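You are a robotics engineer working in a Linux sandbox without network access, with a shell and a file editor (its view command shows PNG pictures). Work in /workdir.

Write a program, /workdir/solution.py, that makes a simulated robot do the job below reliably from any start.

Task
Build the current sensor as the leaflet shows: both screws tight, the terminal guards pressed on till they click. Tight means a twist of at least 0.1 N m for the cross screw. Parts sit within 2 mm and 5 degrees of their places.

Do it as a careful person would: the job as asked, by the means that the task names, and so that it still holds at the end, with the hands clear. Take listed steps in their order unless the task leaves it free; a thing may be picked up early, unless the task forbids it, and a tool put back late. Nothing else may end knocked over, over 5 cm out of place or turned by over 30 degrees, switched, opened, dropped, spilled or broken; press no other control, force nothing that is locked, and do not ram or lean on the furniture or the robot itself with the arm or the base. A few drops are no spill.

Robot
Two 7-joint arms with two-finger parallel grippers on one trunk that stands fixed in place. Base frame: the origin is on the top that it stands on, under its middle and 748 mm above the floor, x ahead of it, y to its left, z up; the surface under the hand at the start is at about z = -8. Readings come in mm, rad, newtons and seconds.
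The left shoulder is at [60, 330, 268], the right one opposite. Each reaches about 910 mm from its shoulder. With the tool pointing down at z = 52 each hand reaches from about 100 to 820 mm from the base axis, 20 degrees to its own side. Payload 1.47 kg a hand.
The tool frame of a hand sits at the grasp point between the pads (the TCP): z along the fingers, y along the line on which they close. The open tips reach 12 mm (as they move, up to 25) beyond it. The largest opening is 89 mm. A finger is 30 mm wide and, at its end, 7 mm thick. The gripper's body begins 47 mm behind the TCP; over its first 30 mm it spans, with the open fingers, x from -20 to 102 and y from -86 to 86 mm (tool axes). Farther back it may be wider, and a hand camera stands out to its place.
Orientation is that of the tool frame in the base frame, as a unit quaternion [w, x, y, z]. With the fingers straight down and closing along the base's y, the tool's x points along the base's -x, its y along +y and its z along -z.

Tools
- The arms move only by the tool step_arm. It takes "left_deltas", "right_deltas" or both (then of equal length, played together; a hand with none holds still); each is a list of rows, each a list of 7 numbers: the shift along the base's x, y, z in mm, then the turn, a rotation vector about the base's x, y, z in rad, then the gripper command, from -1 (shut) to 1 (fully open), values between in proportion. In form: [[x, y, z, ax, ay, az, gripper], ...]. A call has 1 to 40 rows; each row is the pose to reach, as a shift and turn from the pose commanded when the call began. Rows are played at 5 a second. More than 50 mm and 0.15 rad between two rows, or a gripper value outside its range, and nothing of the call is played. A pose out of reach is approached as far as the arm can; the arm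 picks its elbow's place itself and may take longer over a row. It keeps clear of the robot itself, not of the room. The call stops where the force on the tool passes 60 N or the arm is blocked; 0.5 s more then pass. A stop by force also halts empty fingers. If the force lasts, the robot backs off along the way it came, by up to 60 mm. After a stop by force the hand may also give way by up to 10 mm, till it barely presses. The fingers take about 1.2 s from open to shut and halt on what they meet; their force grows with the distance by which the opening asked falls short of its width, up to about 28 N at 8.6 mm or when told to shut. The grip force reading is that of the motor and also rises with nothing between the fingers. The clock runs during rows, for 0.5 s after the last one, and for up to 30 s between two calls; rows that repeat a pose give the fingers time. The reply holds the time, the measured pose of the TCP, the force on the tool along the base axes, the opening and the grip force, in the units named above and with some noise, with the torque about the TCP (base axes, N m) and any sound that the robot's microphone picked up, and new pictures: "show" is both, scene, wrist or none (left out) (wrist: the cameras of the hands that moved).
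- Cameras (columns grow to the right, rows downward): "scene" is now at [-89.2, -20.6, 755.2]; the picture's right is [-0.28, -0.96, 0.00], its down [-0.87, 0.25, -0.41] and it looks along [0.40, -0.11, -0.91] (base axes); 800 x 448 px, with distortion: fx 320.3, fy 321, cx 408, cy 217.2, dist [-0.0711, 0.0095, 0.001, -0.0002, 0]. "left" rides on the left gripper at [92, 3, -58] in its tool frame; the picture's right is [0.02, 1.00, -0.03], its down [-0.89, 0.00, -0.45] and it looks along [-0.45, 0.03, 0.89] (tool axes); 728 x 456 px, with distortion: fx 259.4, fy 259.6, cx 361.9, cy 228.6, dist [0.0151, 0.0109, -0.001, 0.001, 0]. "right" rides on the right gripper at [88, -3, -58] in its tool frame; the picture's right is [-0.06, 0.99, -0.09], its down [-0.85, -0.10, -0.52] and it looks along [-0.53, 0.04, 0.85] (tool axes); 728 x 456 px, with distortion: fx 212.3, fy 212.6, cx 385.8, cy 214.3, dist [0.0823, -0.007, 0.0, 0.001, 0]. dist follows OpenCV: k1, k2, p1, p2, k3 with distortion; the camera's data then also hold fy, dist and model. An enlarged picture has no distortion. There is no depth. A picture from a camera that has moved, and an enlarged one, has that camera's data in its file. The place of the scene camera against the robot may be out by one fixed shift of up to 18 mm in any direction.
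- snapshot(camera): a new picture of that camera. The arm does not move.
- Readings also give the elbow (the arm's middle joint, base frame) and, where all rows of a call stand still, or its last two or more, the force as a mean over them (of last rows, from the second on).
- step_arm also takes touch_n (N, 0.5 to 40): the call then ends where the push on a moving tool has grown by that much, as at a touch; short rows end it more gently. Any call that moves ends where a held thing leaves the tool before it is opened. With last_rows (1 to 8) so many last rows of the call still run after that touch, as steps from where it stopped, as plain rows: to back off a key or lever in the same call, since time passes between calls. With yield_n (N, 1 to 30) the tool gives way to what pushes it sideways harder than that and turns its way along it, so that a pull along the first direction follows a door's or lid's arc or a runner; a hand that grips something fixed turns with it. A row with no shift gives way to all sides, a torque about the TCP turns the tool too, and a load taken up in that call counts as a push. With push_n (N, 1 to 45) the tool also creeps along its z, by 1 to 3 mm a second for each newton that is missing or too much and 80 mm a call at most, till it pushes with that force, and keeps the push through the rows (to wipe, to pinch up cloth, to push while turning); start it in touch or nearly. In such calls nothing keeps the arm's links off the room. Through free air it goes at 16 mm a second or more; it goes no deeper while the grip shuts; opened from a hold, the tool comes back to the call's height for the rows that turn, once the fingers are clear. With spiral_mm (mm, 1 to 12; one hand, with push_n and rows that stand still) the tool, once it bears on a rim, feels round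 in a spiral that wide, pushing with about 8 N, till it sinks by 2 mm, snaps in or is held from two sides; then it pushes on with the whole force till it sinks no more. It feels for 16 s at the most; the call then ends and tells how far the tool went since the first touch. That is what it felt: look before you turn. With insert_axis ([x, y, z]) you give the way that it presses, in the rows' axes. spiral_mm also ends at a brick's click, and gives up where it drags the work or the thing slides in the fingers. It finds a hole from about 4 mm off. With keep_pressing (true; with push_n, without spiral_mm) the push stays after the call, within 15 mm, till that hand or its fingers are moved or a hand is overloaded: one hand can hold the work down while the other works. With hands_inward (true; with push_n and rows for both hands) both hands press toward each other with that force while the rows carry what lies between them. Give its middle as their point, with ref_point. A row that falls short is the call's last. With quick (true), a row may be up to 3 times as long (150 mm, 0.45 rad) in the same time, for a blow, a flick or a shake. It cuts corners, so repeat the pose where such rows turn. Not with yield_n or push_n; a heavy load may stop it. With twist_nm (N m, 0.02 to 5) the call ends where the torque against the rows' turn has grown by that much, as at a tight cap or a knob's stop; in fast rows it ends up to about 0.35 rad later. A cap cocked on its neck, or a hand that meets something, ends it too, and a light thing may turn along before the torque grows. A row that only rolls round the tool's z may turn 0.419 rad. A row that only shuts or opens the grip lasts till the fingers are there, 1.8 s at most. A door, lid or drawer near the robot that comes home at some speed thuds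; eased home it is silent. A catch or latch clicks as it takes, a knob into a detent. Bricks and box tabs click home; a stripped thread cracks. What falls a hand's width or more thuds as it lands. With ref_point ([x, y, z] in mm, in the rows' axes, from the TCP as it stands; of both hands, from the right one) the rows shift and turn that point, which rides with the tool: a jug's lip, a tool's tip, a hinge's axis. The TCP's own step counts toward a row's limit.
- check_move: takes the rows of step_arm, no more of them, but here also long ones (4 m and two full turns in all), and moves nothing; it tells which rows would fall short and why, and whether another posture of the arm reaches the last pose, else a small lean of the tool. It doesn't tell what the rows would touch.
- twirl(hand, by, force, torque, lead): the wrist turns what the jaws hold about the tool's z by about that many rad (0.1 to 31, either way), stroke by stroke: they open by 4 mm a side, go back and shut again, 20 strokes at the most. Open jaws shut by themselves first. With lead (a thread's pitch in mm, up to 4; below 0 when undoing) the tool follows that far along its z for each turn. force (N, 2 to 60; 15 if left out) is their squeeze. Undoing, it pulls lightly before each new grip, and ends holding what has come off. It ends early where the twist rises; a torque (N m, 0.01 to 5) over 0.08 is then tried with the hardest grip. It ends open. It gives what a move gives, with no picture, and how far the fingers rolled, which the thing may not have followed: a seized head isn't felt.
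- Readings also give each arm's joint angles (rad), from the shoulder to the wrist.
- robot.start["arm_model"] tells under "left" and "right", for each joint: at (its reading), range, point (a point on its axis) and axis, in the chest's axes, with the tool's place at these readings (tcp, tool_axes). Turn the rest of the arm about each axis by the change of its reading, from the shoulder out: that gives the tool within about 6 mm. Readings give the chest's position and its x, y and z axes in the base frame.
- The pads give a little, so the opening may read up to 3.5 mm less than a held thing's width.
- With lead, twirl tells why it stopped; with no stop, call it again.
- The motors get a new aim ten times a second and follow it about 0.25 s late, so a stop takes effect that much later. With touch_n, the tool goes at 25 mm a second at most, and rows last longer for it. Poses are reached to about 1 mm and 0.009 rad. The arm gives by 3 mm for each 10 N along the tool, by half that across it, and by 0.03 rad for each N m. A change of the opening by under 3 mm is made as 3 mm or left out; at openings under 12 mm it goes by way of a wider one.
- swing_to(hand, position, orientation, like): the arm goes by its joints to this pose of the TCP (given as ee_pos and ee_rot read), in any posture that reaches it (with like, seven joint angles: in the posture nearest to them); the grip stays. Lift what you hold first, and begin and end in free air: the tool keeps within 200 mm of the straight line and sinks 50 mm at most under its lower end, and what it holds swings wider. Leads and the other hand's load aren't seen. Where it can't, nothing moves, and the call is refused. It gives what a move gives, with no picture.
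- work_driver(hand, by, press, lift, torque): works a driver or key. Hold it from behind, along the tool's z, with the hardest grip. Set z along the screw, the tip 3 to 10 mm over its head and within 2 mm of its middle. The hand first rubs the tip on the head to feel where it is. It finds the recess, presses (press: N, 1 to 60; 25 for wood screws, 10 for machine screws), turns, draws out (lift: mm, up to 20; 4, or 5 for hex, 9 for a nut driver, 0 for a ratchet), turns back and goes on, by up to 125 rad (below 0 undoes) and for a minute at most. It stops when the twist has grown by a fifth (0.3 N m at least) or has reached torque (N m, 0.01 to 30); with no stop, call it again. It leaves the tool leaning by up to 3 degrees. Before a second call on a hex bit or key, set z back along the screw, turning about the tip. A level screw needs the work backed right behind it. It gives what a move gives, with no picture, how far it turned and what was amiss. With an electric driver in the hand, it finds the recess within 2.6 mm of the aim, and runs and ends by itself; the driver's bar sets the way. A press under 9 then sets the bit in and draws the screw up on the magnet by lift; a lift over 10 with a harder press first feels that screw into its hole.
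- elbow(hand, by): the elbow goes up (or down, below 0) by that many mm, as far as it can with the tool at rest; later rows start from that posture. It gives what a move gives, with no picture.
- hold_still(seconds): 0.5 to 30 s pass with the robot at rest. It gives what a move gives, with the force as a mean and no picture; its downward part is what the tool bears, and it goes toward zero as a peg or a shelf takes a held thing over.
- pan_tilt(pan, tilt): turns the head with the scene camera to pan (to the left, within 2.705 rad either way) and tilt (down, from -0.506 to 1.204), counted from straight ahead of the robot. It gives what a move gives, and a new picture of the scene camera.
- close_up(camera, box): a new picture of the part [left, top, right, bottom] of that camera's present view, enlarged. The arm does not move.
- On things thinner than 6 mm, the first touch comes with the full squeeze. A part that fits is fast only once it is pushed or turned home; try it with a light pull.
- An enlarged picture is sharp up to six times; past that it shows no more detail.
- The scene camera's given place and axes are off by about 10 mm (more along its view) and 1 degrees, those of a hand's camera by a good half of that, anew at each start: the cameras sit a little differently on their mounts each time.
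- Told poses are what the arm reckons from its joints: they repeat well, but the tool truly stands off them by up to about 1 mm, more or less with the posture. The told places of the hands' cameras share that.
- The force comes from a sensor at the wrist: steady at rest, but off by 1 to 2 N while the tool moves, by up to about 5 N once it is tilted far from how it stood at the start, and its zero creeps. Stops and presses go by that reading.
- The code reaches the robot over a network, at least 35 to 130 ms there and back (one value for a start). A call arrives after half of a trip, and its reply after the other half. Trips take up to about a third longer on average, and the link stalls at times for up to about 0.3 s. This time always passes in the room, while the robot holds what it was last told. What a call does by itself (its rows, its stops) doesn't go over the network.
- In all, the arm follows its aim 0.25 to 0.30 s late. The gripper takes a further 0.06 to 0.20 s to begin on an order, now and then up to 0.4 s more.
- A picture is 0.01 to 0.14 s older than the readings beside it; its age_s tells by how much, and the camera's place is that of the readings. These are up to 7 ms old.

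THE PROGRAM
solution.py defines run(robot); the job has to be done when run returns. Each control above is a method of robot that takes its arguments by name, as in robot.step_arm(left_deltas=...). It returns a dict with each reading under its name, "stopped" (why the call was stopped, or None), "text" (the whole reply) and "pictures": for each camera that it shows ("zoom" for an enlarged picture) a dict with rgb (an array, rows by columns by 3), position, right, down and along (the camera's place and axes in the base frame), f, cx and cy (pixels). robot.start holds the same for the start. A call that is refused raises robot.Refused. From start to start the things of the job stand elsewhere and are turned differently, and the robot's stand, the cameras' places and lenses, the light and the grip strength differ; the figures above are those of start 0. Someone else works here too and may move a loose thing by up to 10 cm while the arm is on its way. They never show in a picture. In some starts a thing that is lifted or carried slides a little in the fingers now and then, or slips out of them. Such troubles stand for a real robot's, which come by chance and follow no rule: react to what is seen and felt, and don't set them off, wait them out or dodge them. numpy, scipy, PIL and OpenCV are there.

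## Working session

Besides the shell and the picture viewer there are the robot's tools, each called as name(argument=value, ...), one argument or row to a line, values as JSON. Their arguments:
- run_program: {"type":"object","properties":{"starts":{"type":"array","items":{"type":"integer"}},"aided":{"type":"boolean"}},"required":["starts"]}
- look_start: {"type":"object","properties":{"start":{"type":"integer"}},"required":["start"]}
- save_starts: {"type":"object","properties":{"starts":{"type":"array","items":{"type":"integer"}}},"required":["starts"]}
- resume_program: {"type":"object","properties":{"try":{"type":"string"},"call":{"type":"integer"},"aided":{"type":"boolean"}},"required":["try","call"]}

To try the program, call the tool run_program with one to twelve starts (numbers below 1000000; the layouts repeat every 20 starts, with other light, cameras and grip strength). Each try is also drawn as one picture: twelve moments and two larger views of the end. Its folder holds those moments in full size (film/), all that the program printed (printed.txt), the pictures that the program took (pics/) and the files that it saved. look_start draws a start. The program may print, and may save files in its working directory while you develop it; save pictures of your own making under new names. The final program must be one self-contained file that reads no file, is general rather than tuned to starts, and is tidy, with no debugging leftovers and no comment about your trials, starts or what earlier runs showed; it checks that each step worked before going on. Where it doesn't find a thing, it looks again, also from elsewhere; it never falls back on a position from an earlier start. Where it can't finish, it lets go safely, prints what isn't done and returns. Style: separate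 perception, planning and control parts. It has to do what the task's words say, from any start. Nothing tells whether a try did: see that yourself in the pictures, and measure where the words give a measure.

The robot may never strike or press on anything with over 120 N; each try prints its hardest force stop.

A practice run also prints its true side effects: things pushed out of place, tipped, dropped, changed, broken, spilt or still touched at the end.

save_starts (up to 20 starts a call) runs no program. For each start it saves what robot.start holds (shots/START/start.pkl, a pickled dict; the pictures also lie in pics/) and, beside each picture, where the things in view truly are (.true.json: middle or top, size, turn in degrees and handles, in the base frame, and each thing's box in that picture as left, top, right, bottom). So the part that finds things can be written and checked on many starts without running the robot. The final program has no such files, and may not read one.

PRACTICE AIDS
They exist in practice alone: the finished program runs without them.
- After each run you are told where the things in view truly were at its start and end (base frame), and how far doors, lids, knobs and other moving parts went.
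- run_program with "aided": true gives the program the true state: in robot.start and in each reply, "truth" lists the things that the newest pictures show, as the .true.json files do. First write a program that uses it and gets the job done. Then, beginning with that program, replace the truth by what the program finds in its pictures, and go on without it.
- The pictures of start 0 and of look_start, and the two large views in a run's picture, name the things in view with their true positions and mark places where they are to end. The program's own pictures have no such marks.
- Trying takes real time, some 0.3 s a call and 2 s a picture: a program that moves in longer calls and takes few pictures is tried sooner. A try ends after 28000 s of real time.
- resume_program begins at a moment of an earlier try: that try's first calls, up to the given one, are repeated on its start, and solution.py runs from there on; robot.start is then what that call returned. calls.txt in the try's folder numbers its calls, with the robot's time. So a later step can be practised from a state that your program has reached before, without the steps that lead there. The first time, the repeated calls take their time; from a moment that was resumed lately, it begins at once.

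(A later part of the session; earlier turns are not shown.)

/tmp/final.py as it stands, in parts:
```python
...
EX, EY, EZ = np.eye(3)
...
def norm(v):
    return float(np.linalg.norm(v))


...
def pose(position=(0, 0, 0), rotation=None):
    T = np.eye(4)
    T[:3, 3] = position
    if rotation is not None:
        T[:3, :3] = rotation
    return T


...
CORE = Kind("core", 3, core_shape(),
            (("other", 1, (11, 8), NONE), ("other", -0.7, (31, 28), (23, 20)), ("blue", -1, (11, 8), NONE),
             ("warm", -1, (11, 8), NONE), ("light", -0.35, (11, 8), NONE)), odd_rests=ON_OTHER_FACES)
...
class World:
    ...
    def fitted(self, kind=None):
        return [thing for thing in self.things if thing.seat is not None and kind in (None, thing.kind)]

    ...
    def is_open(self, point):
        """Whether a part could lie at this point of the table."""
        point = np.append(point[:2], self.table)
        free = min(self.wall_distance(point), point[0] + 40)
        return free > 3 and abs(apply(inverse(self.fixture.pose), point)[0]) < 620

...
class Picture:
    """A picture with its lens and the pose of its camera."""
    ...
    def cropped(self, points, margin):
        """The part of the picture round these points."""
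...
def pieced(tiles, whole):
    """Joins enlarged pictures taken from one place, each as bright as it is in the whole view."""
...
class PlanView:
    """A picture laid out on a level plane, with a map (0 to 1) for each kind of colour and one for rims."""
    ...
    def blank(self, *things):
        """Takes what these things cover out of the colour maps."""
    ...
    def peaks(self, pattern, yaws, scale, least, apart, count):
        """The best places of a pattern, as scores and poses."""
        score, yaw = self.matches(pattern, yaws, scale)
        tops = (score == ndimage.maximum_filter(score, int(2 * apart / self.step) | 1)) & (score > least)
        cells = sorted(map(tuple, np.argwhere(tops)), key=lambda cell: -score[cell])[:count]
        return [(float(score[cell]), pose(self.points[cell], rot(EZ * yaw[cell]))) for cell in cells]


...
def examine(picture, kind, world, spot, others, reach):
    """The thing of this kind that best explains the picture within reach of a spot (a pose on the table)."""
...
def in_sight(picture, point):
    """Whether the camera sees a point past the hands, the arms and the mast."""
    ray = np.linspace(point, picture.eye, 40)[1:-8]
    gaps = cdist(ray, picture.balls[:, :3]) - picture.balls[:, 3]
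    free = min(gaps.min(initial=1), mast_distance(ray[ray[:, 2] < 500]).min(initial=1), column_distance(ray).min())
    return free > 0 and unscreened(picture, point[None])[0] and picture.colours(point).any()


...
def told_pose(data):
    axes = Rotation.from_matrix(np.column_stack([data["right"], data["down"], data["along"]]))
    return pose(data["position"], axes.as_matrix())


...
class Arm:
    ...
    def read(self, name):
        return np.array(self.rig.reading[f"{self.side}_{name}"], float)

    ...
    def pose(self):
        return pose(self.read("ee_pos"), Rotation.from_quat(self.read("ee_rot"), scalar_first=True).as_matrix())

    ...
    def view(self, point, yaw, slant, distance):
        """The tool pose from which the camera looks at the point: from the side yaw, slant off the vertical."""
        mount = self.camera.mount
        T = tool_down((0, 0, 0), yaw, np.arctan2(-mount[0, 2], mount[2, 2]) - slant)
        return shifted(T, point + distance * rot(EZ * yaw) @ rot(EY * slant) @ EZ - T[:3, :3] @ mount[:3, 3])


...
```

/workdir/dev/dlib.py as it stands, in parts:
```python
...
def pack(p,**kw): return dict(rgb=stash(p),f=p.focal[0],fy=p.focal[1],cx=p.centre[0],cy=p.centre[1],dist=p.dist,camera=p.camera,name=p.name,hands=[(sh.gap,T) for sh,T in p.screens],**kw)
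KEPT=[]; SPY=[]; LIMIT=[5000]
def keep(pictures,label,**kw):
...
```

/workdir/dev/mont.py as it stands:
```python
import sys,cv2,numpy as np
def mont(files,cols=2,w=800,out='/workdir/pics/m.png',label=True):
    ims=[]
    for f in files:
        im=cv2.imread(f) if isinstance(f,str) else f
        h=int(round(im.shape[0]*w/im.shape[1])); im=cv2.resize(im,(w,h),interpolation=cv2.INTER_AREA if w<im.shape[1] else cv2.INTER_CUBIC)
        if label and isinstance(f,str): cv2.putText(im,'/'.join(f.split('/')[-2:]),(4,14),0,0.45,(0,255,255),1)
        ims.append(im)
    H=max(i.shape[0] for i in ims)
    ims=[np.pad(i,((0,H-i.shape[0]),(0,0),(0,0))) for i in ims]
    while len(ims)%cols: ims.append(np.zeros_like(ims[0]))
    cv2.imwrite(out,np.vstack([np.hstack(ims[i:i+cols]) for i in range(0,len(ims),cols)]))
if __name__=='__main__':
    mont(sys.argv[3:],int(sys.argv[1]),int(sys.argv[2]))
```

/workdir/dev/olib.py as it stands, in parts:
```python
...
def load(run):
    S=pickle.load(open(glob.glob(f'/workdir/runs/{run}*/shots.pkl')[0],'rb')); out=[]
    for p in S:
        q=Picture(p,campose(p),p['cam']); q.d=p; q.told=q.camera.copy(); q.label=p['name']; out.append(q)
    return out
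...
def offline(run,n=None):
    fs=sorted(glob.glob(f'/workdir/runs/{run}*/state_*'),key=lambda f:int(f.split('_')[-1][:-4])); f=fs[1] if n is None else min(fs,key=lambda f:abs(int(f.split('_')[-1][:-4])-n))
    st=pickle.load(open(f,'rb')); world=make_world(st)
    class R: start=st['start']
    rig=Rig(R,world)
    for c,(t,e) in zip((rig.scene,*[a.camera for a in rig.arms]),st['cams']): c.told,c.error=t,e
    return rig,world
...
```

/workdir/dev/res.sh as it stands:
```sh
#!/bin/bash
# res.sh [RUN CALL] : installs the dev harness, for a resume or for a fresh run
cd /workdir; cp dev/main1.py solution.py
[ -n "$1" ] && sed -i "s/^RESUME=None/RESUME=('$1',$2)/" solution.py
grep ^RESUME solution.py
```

View /workdir/pics/m.png

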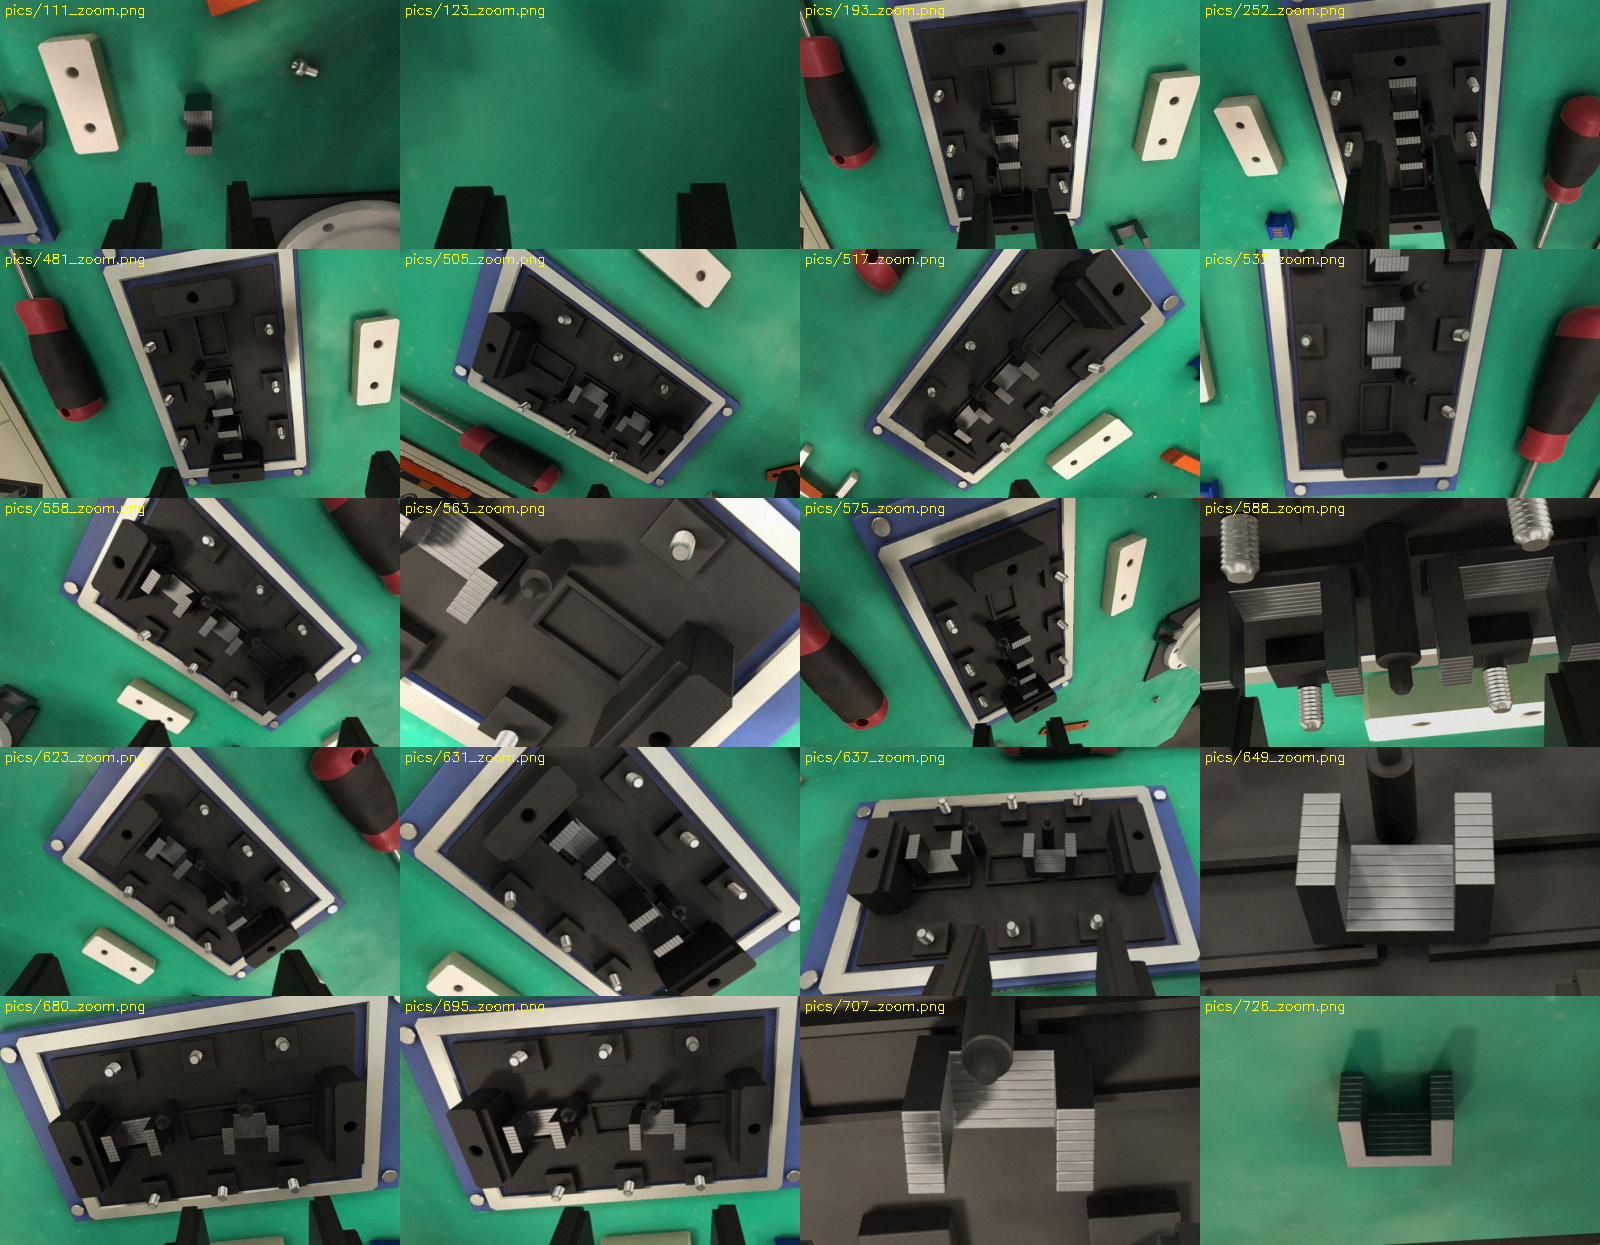

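```bash
cd /workdir && bash dev/res.sh && sed -i 's/LIMIT=\[5000\]/LIMIT=[1000]/' dev/dlib.py && cat dev/olib.py dev/t27.py dev/t31.py
```

```text
RESUME=None
import pickle,os,sys,glob,time
sys.path.insert(0,'/workdir/dev')
for f in sorted(glob.glob('/workdir/src/[0-9]*.py')): exec(compile(open(f).read(),f,'exec'))
from mont import mont
np.set_printoptions(precision=2,suppress=True,linewidth=200)
def campose(p): 
    U,_,V=np.linalg.svd(np.stack([p['right'],p['down'],p['along']],1)); return pose(p['position'],U@V)
def load(run):
    S=pickle.load(open(glob.glob(f'/workdir/runs/{run}*/shots.pkl')[0],'rb')); out=[]
    for p in S:
        q=Picture(p,campose(p),p['cam']); q.d=p; q.told=q.camera.copy(); q.label=p['name']; out.append(q)
    return out
def ortho(p,T,hx,hy,res=4,grid=10,gamma=1):
    xs=np.arange(-hx*res,hx*res+1)/res; ys=-np.arange(-hy*res,hy*res+1)/res
    G=np.stack([*np.meshgrid(xs,ys),np.zeros((len(ys),len(xs)))],-1)
    im=p.colours(apply(T,G))[:,:,::-1]; im=(255*(im/255.)**gamma).astype(np.uint8).copy()
    if grid:
        o=im.copy()
        for v in range(-int(hx//grid)*grid,int(hx)+1,grid):
            u=int((v+hx)*res); cv2.line(o,(u,0),(u,im.shape[0]),(0,255,255),1)
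        for v in range(-int(hy//grid)*grid,int(hy)+1,grid):
            u=int((hy-v)*res); cv2.line(o,(0,u),(im.shape[1],u),(0,255,255),1)
        im=cv2.addWeighted(im,0.75,o,0.25,0)
        for v in range(-int(hx//grid)*grid,int(hx)+1,grid): cv2.putText(im,str(v),(int((v+hx)*res)-8,10),0,0.33,(0,0,255),1)
        for v in range(-int(hy//grid)*grid,int(hy)+1,grid): cv2.putText(im,str(v),(0,int((hy-v)*res)+3),0,0.33,(0,0,255),1)
    return im
def draw(p,items,up=2,gamma=1,screens=()):
    im=cv2.resize((255*(p.rgb[:,:,::-1]/255.)**gamma).astype(np.uint8),None,fx=up,fy=up,interpolation=cv2.INTER_CUBIC)
    for k,(sh,T) in enumerate(items):
        P,_=visible_edges(p,sh,T,screens)
        for u in p.project(apply(T,P)): cv2.circle(im,tuple(np.round(((u+0.5)*up-0.5)*16).astype(int)),20,[(0,0,255),(0,255,255),(255,0,255),(255,255,0)][k%4],-1,cv2.LINE_AA,4)
    return im
def unpack(d):
    p=Picture(dict(d,rgb=cv2.imread(d['rgb'])[:,:,::-1].copy() if isinstance(d['rgb'],str) else cv2.imdecode(d['rgb'],1)),d['camera'].copy(),d['name']); p.screens=[(hand_shape(g),T) for g,T in d['hands']]; p.d=d; return p
log=print
def make_world(st):
    world=World(); world.__dict__.update(st.get('more',{})); world.table=st['table']; world.resize(st['scale'])
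    if 'backdrop' in st: world.backdrop.__dict__.update(st['backdrop'])
    for i,(k,d) in enumerate(st['things']):
        if i>1: kind=next(x for x in KINDS if x.name==k); world.things.append(Thing(kind,world.shape(kind),None))
        world.things[i].__dict__.update(d)
    return world
def offline(run,n=None):
    fs=sorted(glob.glob(f'/workdir/runs/{run}*/state_*'),key=lambda f:int(f.split('_')[-1][:-4])); f=fs[1] if n is None else min(fs,key=lambda f:abs(int(f.split('_')[-1][:-4])-n))
    st=pickle.load(open(f,'rb')); world=make_world(st)
    class R: start=st['start']
    rig=Rig(R,world)
    for c,(t,e) in zip((rig.scene,*[a.camera for a in rig.arms]),st['cams']): c.told,c.error=t,e
    return rig,world
def rebackdrop(run,world):
    D=pickle.load(open(glob.glob(f'/workdir/runs/{run}*/kept.pkl')[0],'rb'))
    world.backdrop=find_backdrop(PlanView(unpack(next(d for d in D if d['label']=='survey')),(-80,-660),(700,660),world.table+7,2.0),world)
# t27.py RUN[:survey index] kind x y : why a thing is not recognised
exec(open('/workdir/dev/olib.py').read())
run,_,i=sys.argv[1].partition(':'); D=[d for d in pickle.load(open(glob.glob(f'/workdir/runs/{run}*/kept.pkl')[0],'rb')) if d['label']=='survey']; d=D[int(i or 0)]
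rig,world=offline(run,d['n']); kind=next(k for k in KINDS if k.name.endswith(sys.argv[2])); xy=np.array([*map(float,sys.argv[3:5]),0])
p=unpack(d); p.balls=np.zeros((0,4)); view=PlanView(p,(-80,-660),(700,660),world.table+7,2.0); world.backdrop=find_backdrop(view,world)
view.blank(world.fixture, world.base, *world.fitted())
for s,spot in view.peaks(kind.pattern,np.arange(0,np.pi,np.pi/(2 if kind.small else 36)),world.scale,0.1,10,60):
    if norm(spot[:2,3]-xy[:2])<40 or s>0.35: t=examine(p,kind,world,spot,[],int(os.environ.get("R",8))); print(round(s,2),spot[:2,3],world.is_open(spot[:3,3]),in_sight(p,spot[:3,3]),round(t.trust,2),t.centre)
c=((xy[:2]-view.points[0,0,:2])/2).astype(int); print({k:round(float(v[c[1]-3:c[1]+4,c[0]-3:c[0]+4].mean()),2) for k,v in view.maps.items()},view.rgb[c[1],c[0]],view.mat[c[1],c[0]])
# t31.py NAME [starts] : recognition regression on dev/surveys.pkl
import os; os.environ['OMP_NUM_THREADS']=os.environ['OPENBLAS_NUM_THREADS']='1'
exec(open('/workdir/dev/olib.py').read())
import multiprocessing; from collections import defaultdict
cv2.setNumThreads(1); S=pickle.load(open('/workdir/dev/surveys.pkl','rb'))
def setup(n):
    s=S[n]; p=unpack(s['pic']); w=World(); w.resize(s['scale']); w.fixture.pose=s['fixture']; w.base.pose=s['base']; w.table=s['table']
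    if 'white_of' in globals(): p.white=white_of(unpack(s['fix']),w)
    return w,PlanView(p,(-80,-660),(700,660),w.table+7,2.0)
def one(n):
    w,v=setup(n); w.backdrop=find_backdrop(v,w); F=recognise(v,w); w.take_note(F)
    v.blank(*[t for t in F if t.trust>SURE]); w.backdrop=find_backdrop(v,w)
    out=[]; truth=S[n]['truth']; hit=set()
    for t in w.things[2:]:
        k=[i for i,(name,c) in enumerate(truth) if name==t.kind.name and norm((c-t.centre)[:2])<(10 if t.kind.small else 18)]
        rel=apply(inverse(w.fixture.pose),t.centre)[:2]; hit|=set(k)
        if not t.kind.sized: k=norm(rel-{'bar rack':(-230,70),'board rack':(225,-25),'screw holder':(0,-120)}[t.kind.name])<6
        if t.kind is DRIVER: k=k or t.trust>0.6
        out.append((t.kind.name,bool(k),round(t.trust,2),t.centre[:2].round(),round(t.note[0],2),round(float(w.backdrop_distance(t.centre)))))
    return n,out,[(name,c[:2]) for i,(name,c) in enumerate(truth) if i not in hit]
if __name__=='__main__':
    with multiprocessing.Pool(2) as P: R=P.map(one,[int(a) for a in sys.argv[2:]] or sorted(S),1)
    pickle.dump(R,open(f'/tmp/reg_{sys.argv[1]}.pkl','wb'))
    for k in KINDS:
        tp=sorted((o[2],n) for n,O,_ in R for o in O if o[0]==k.name and o[1]); fp=sorted(((o[2],n) for n,O,_ in R for o in O if o[0]==k.name and not o[1]),reverse=True)
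        f=lambda L:' '.join(f'{a}@{n}' for a,n in L)
        print(k.name,'TP',len(tp),'med',np.median([a for a,_ in tp]),'low',f(tp[:4]),'| FP',len(fp),f(fp[:8]),'| MISS',*[n for n,_,M in R for m in M if m[0]==k.name])
    print('driver room',sorted((o[5],n) for n,O,_ in R for o in O if o[0]=='screwdriver')[:10],'scores',sorted(o[4] for n,O,_ in R for o in O if o[0]=='screwdriver')[:10])
```

run_program(
  starts=[626],
)

```text
start 626: the program ran to its end; ended at 927 s after 740 calls; force stops 0; side effects: cs hood is still touched; picture: runs/069_start626/film.png
truly, at the start (base frame, mm): steel core middle [237.0, 307.0, 8.0], turned -156.0 degrees; copper bar middle [288.0, 406.0, -2.0], turned -123.0 degrees; sensing block middle [434.0, 545.0, 3.0], turned 150.0 degrees; steel core middle [277.0, 196.0, 8.0], turned -108.0 degrees; copper bar middle [473.0, 445.0, 6.0], turned -95.0 degrees; sensing block middle [229.0, 66.0, 3.0], turned -94.0 degrees; steel core middle [172.0, 195.0, 8.0], turned -93.0 degrees; copper bar middle [409.0, 394.0, 10.0], turned -101.0 degrees; sensing block middle [276.0, 512.0, 3.0], turned 139.0 degrees; long circuit board middle [308.0, -123.0, 6.0], turned 132.0 degrees; sensor hood middle [531.0, -106.0, 7.0], turned -165.0 degrees; terminal guard middle [111.0, 113.0, 3.0], turned 16.0 degrees; cross screw middle [110.0, 168.0, 0.0], turned 154.0 degrees; terminal guard middle [117.0, -80.0, 3.0], turned 152.0 degrees; capacitor middle [571.0, 500.0, 18.0], turned -104.0 degrees; current sensor base middle [356.0, 180.0, 23.0], turned -88.0 degrees
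truly, at the end (base frame, mm): steel core middle [357.0, 138.0, 21.0], turned 92.0 degrees; copper bar middle [353.0, 223.0, 19.0], turned 93.0 degrees; sensing block middle [355.0, 180.0, 27.0], turned -88.0 degrees; steel core middle [353.0, 222.0, 21.0], turned -87.0 degrees; copper bar middle [357.0, 137.0, 19.0], turned -88.0 degrees; sensing block middle [353.0, 222.0, 27.0], turned 93.0 degrees; copper bar middle [355.0, 180.0, 19.0], turned 93.0 degrees; sensing block middle [356.0, 138.0, 27.0], turned -88.0 degrees; long circuit board middle [355.0, 180.0, 44.0], turned -87.0 degrees; sensor hood middle [354.0, 179.0, 33.0], turned -88.0 degrees; terminal guard middle [111.0, 113.0, 3.0], turned 16.0 degrees; cross screw middle [352.0, 251.0, 43.0], turned -48.0 degrees; terminal guard middle [117.0, -80.0, 3.0], turned 152.0 degrees; current sensor base middle [355.0, 180.0, 23.0], turned -88.0 degrees; cross screwdriver middle [479.0, 99.0, 11.0], turned -90.0 degrees; leaflet middle [648.0, 187.0, 132.0], turned -94.0 degrees
CRASHED
```

```bash
cd /workdir && rm -rf runs/069*/pics; bash dev/tr.sh 069; sed -n 1,135p src/50_control.py; sed -n 1,64p src/60_setup.py; ls runs/068_start626/pics/*.png | sed 's/.*\///' | sort -n | awk -F_ '$1>=252 && $1<=412' | tr '\n' ' ' | sed 's/.png//g; s/_zoom//g'
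```

```text
== 069_start626 END real 1118 cpu 210 left ['screw 1', 'screw 2', 'tightenin 
  Lost(bar has slipped out of fingers) [put_in,insert,travel,pass_through,play,check_load] call 279
  TimeoutError: real time
# ----------------------------------------------------------------------------------------------
# Control: arms and cameras
# ----------------------------------------------------------------------------------------------

class Trouble(Exception):
    """A step did not work."""


class Unreachable(Trouble):
    """The arm found no way to a pose."""


class Lost(Trouble):
    """A thing is not where it was thought to be."""

    def __init__(self, thing, how):
        super().__init__(f"the {thing.kind.name} {how}")
        self.thing = thing


class Rig:
    """The robot with its newest readings."""

    def __init__(self, robot, world):
        self.robot, self.world, self.reading = robot, world, robot.start
        self.random = np.random.default_rng(0)
        self.heard = ""
        self.arms = [Arm(self, side, world) for side in ("left", "right")]
        self.scene = Camera(self, "scene", robot.start["pictures"]["scene"])

    def call(self, control, **arguments):
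        try:
            reply = getattr(self.robot, control)(**arguments)
        except self.robot.Refused as refusal:
            raise Unreachable(f"{control} was refused: {refusal}") from refusal
        if "left_ee_pos" in reply:
            self.reading = reply
        self.heard += str(reply.get("heard", ""))
        return reply

    @property
    def planners(self):
        return {arm: arm.lone_planner for arm in self.arms}

    def turn_head(self, pan, tilt_down):
        self.scene.told = told_pose(self.call("pan_tilt", pan=pan, tilt=tilt_down)["pictures"]["scene"])


def told_pose(data):
    axes = Rotation.from_matrix(np.column_stack([data["right"], data["down"], data["along"]]))
    return pose(data["position"], axes.as_matrix())


class Camera:
    """A camera, fixed or on an arm, and the error of its told pose."""

    def __init__(self, rig, name, data, arm=None):
        self.rig, self.name, self.arm = rig, name, arm
        self.lens = Picture(data, np.eye(4), name)
        self.told = inverse(self.carrier) @ told_pose(data)
        self.error = np.eye(4)

    @property
    def carrier(self):
        return self.arm.pose if self.arm else np.eye(4)

    @property
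    def mount(self):
        return self.told @ self.error

    def picture(self, data):
        picture = Picture(data, told_pose(data) @ self.error, self.name)
        picture.screens = [(hand_shape(round(self.arm.gap)), self.arm.pose)] if self.arm else []
        picture.balls = np.vstack([arm.body[:Planner.FAR_FROM_HAND if arm is self.arm else None]
                                   for arm in self.rig.arms])
        return picture

    def whole(self):
        return self.picture(self.rig.call("snapshot", camera=self.name)["pictures"][self.name])

    def part(self, middle, zoom):
        """An enlarged picture round a pixel of the whole view."""
        half = self.lens.size / 2 / np.clip(zoom, 1, 6)
        middle = np.clip(middle, half, self.lens.size - half)
        box = np.round([*(middle - half), *(middle + half)]).astype(int).tolist()
        return self.picture(self.rig.call("close_up", camera=self.name, box=box)["pictures"]["zoom"])

    def close_up(self, points, margin=0.0):
        """An enlarged picture of these points and of so many mm round them."""
        local = apply(inverse(self.carrier @ self.mount), np.atleast_2d(points))
        pixels = self.lens.pixels(local[:, None] + margin * np.array([EX, -EX, EY, -EY])).reshape(-1, 2)
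        pixels = np.clip(pixels, 0, self.lens.size)
        low, high = pixels.min(0), pixels.max(0)
        return self.part((low + high) / 2, (self.lens.size / (high - low + 1)).min())

    def mosaic(self, points, zoom):
        """One large picture of the area that these points cover, pieced together from enlarged ones."""
        pixels = self.lens.pixels(apply(inverse(self.carrier @ self.mount), points))
        pixels = pixels[self.lens.contains(pixels)]
        tile, low, high = self.lens.size / zoom, pixels.min(0), pixels.max(0)
        counts = np.ceil((high - low + 1) / (0.85 * tile))
        cell = (high - low + 1) / counts
        tiles = [self.part(low + (index + 0.5) * cell, zoom) for index in np.unique((pixels - low) // cell, axis=0)]
        return pieced(tiles, self.whole())


class Arm:
    """One arm with its gripper, its camera and what it holds."""

    def __init__(self, rig, side, world):
        self.rig, self.side, self.world = rig, side, world
        self.camera = Camera(rig, side, rig.reading["pictures"][side], self)
        self._planner = Planner(Chain(rig.reading, side), world)
        self.opening = FULL_GAP
        self.load = self.load_pose = self.hold = None

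    def read(self, name):
        return np.array(self.rig.reading[f"{self.side}_{name}"], float)

    @property
    def pose(self):
        return pose(self.read("ee_pos"), Rotation.from_quat(self.read("ee_rot"), scalar_first=True).as_matrix())

    @property
    def joints(self):
        return self.read("joint angles")

    @property
    def gap(self):
        return float(self.read("finger_gap"))

    @property
    def other(self):
        return next(arm for arm in self.rig.arms if arm is not self)

# ----------------------------------------------------------------------------------------------
# The job: getting to know the place
# ----------------------------------------------------------------------------------------------

def overview(rig):
    """A sharp picture of the whole table."""
    return rig.scene.mosaic(np.array(box_corners(np.arange(-60, 700, 20), np.arange(-640, 641, 20), [0])), 4.5)


def varied_views(arm, point, count):
    """Easy tool poses from which the camera sees the point, turned as differently as can be."""
    planner, views = arm.planner, []
    for slant, yaw in itertools.product((0.25, -0.2, 0.7), np.arange(8) * np.pi / 4):
        T = arm.view(point, yaw, slant, 215)
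        postures, strains = planner.postures([T])
        if len(postures) and planner.hand_room(T)[0] > 35 and planner.arm_room(postures[0])[0] > 25:
            views.append((T, postures[0], strains[0] + abs(slant - 0.25)))
    chosen = [min(views, key=lambda view: view[2])]

    def novelty(view):
        changes = [(view[0] - T)[:3] for T, _, _ in chosen]
        return min(norm(change[:, 2]) + 0.3 * norm(change[:, 0]) for change in changes) - 0.45 * view[2]

    while len(chosen) < count:
        chosen.append(max(views, key=novelty))
    order = min(itertools.permutations(chosen[1:]),
                key=lambda rest: np.abs(np.diff([q for _, q, _ in (chosen[0], *rest)], axis=0)).max(1).sum())
    return [T for T, _, _ in (chosen[0], *order)]


def calibrate_hand(arm, world):
    """Looks at the fixture from several sides to learn how the hand's camera sits."""
    for count in (5, 8):
        arm.camera.error, pictures = np.eye(4), []
        arm.park()
        tool, aim = arm.pose, world.fixture.pose[:3, 3]
        fingers = [arm.camera.close_up(apply(tool, (0, k * 47, 0)), 26) for k in SIGNS]
        for T in varied_views(arm, aim, count):
            try:
                arm.travel(shifted(T, world.fixture.pose[:3, 3] - aim))
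            except Unreachable:
                continue
            arm.rest(1)
            margin = 22 if pictures else 50
            pictures.append(arm.camera.close_up(apply(world.fixture.pose, world.fixture.shape.box), margin))
            seeming = apparent_fixture(pictures[0], world) if len(pictures) == 1 else None
            if seeming is not None:
                world.fixture.pose = pose((*seeming[:2, 3], aim[2]), seeming[:3, :3])
        keep(pictures, 'cal')  # DEV
        error = calibrate(pictures, fingers, tool, world)
        if error is not None:
            arm.camera.error = error
            return
    raise Trouble(f"the {arm.side} camera does not make out the base")


def calibrate_scene(camera, world):
    """Corrects the scene camera by the fixture, whose place the hands' cameras have measured."""
    picture = camera.close_up(apply(world.fixture.pose, world.fixture.shape.box), 45)
    keep([picture], 'fix')  # DEV
    T = apparent_fixture(picture, world)
    if T is not None:
        T = fit_pose([picture], world.fixture.shape, T, (10, 10, 15, 0.02, 0.02, 0.02), 3, [(world.base.shape, T)]).pose
        camera.error = camera.error @ inverse(picture.camera) @ world.fixture.pose @ inverse(T) @ picture.camera
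252 253 295 296 297 299 300 301 302 303 304 305 306 307 308 309 310 311 312 313 314 315 316_scene 317 318 319 320 321 322 323 324 325 326 327 328 329 330 331 332 333 334 335 336 337_scene 338 339 340 341 342 343 344 345 346 347 348 349 350 351 352 353 354 355 356 357 358_scene 363 364 365 366 367 368 369 370 371 372 373 374 375_left 382 383 384 385 386 387 388 389 390 391_right 396 397 398 399 400 401 402 403 404 405 406 407 408_left 
```

```bash
cd /workdir && cat > dev/t50.py <<'E'
# the core at the foot plate in 068_start626
exec(open('/workdir/dev/olib.py').read())
import json
rig,world=offline('069_start626',170)
P='/workdir/runs/068_start626/pics/'
def pic(name,cam):
    d=json.load(open(P+name+'.json')); d['rgb']=cv2.imread(P+name+'.png')[:,:,::-1].copy()
    return Picture(d,told_pose(d)@cam.error,cam.name)
def mosaic(a,b,cam): return pieced([pic(f'{n:03d}_zoom',cam) for n in range(a,b) if os.path.exists(P+f'{n:03d}_zoom.png')],pic(f'{b:03d}_{cam.name}',cam))
xy=np.array([144,285.,0])
if __name__=='__main__':
  ims=[]
  for a,b,cam in ((295,316,rig.scene),(363,375,rig.arms[0].camera),(396,408,rig.arms[0].camera)):
    p=mosaic(a,b,cam); view=PlanView(p,(-80,-660),(700,660),world.table+7,2.0); print(a,p.eye,'in sight',in_sight(p,xy+8*EZ))
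    view.blank(world.fixture, world.base, *world.fitted())
    for s,spot in view.peaks(CORE.pattern,[0,np.pi/2],world.scale,0.1,10,200):
        if norm(spot[:2,3]-xy[:2])<40 or s>0.45 and world.is_open(spot[:3,3]): t=examine(p,CORE,world,spot,[],8); print(round(s,2),spot[:2,3],world.is_open(spot[:3,3]),in_sight(p,spot[:3,3]),round(t.trust,2),t.centre)
    t=examine(p,CORE,world,pose(xy+7*EZ),[],8); print('direct',t.trust,t.centre)
    ims.append(p.cropped(xy[None],110).rgb[:,:,::-1])
  mont(ims,3,500)
E
python3 dev/t50.py
```

```text
295 [-85.93 -18.17 763.11] in sight True
0.86 [106. 164.] True True 0.2 [103.2  156.93   8.07]
0.79 [272. -86.] True True 0.2 [265.46 -87.07   8.07]
0.78 [ 340. -160.] True True 0.25 [ 326.05 -166.84    8.07]
0.75 [476.  18.] True True 0.21 [473.33  10.36   8.07]
0.73 [88. 18.] True False 0.18 [79.16 24.62  8.07]
0.71 [144. 282.] True True 0.79 [144.08 285.12   8.07]
0.7 [ 86. -12.] True False 0.4 [ 72.96 -21.28  10.89]
0.69 [386. 458.] True True 0.26 [389.47 457.33   8.07]
0.68 [480.  88.] True True 0.3 [478.98  90.49   8.07]
0.68 [338.  -2.] True True 0.52 [335.05   1.73  10.89]
0.67 [ 452. -110.] True True 0.34 [ 458.01 -115.32    8.07]
0.66 [232. 144.] True True 0.34 [235.58 152.69   4.24]
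0.66 [482. 136.] True True 0.3 [481.23 130.93   8.07]
0.65 [484. 176.] True True 0.27 [473.86 172.58   8.07]
0.65 [480.  68.] True True 0.28 [490.15  60.9    8.07]
0.64 [ 460. -144.] True True 0.32 [ 462.37 -139.24    8.07]
0.63 [498. 174.] True True 0.27 [481.46 181.68   8.07]
0.62 [228. 196.] True True 0.27 [226.92 192.05   8.07]
0.61 [468. 170.] True True 0.25 [472.7  179.89   8.07]
0.6 [-34. 242.] True True 0.16 [-24.13 249.1    8.07]
0.59 [ 308. -136.] True True 0.22 [ 318.36 -126.88    8.07]
0.59 [498. 154.] True True 0.18 [480.53 143.1    8.07]
0.59 [446. 360.] True True 0.32 [450.42 366.45   8.07]
0.58 [338. -78.] True True 0.25 [342.86 -79.98   8.07]
0.56 [ 72. -72.] True True 0.42 [ 79.63 -61.19   8.07]
0.54 [390. 358.] True True 0.34 [396.78 364.38   8.07]
0.53 [526. 378.] True True 0.15 [537.04 382.86   8.07]
0.53 [378. 388.] True True 0.31 [377.14 395.73   8.07]
0.51 [336. -42.] True True 0.21 [333.89 -49.29   8.07]
0.49 [436. 440.] True True 0.32 [430.74 445.23   8.07]
0.48 [602. -64.] True True 0.34 [592.1  -72.81   8.07]
0.48 [222.  58.] True True 0.4 [226.05  64.69   8.07]
0.47 [106. 650.] True True 0.15 [114.59 659.49   8.07]
direct 0.7928577626571081 [144.08 285.12   8.07]
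363 [289.88 477.95 328.71] in sight True
0.73 [142. 280.] True True 0.82 [143.47 283.73   8.07]
0.6 [176. 572.] True True 0.13 [172.21 570.87   8.07]
0.51 [242. 542.] True True 0.08 [248.74 547.75   8.07]
0.46 [ 88. 478.] True True 0.22 [ 82.92 473.36   8.07]
0.23 [176. 284.] True True 0.21 [166.11 285.21   8.07]
direct 0.8174673227441434 [143.47 283.73   8.07]
396 [258.61 119.49 327.9 ] in sight True
0.95 [276. -82.] True True 0.38 [286.02 -78.75   8.07]
0.79 [110. 164.] True True 0.23 [119.23 157.62   8.07]
0.7 [138. 270.] False True 0.37 [138.59 280.15   8.07]
0.64 [-16. -80.] True False 0.36 [-10.49 -77.98   8.07]
0.56 [236. 146.] True True 0.6 [241.96 152.46  10.89]
0.56 [230. 194.] True True 0.4 [240.17 198.49   8.07]
0.54 [ 78. -42.] True True 0.23 [ 86.69 -46.46   8.07]
direct 0.8534787966383909 [143.17 284.59   8.07]
```

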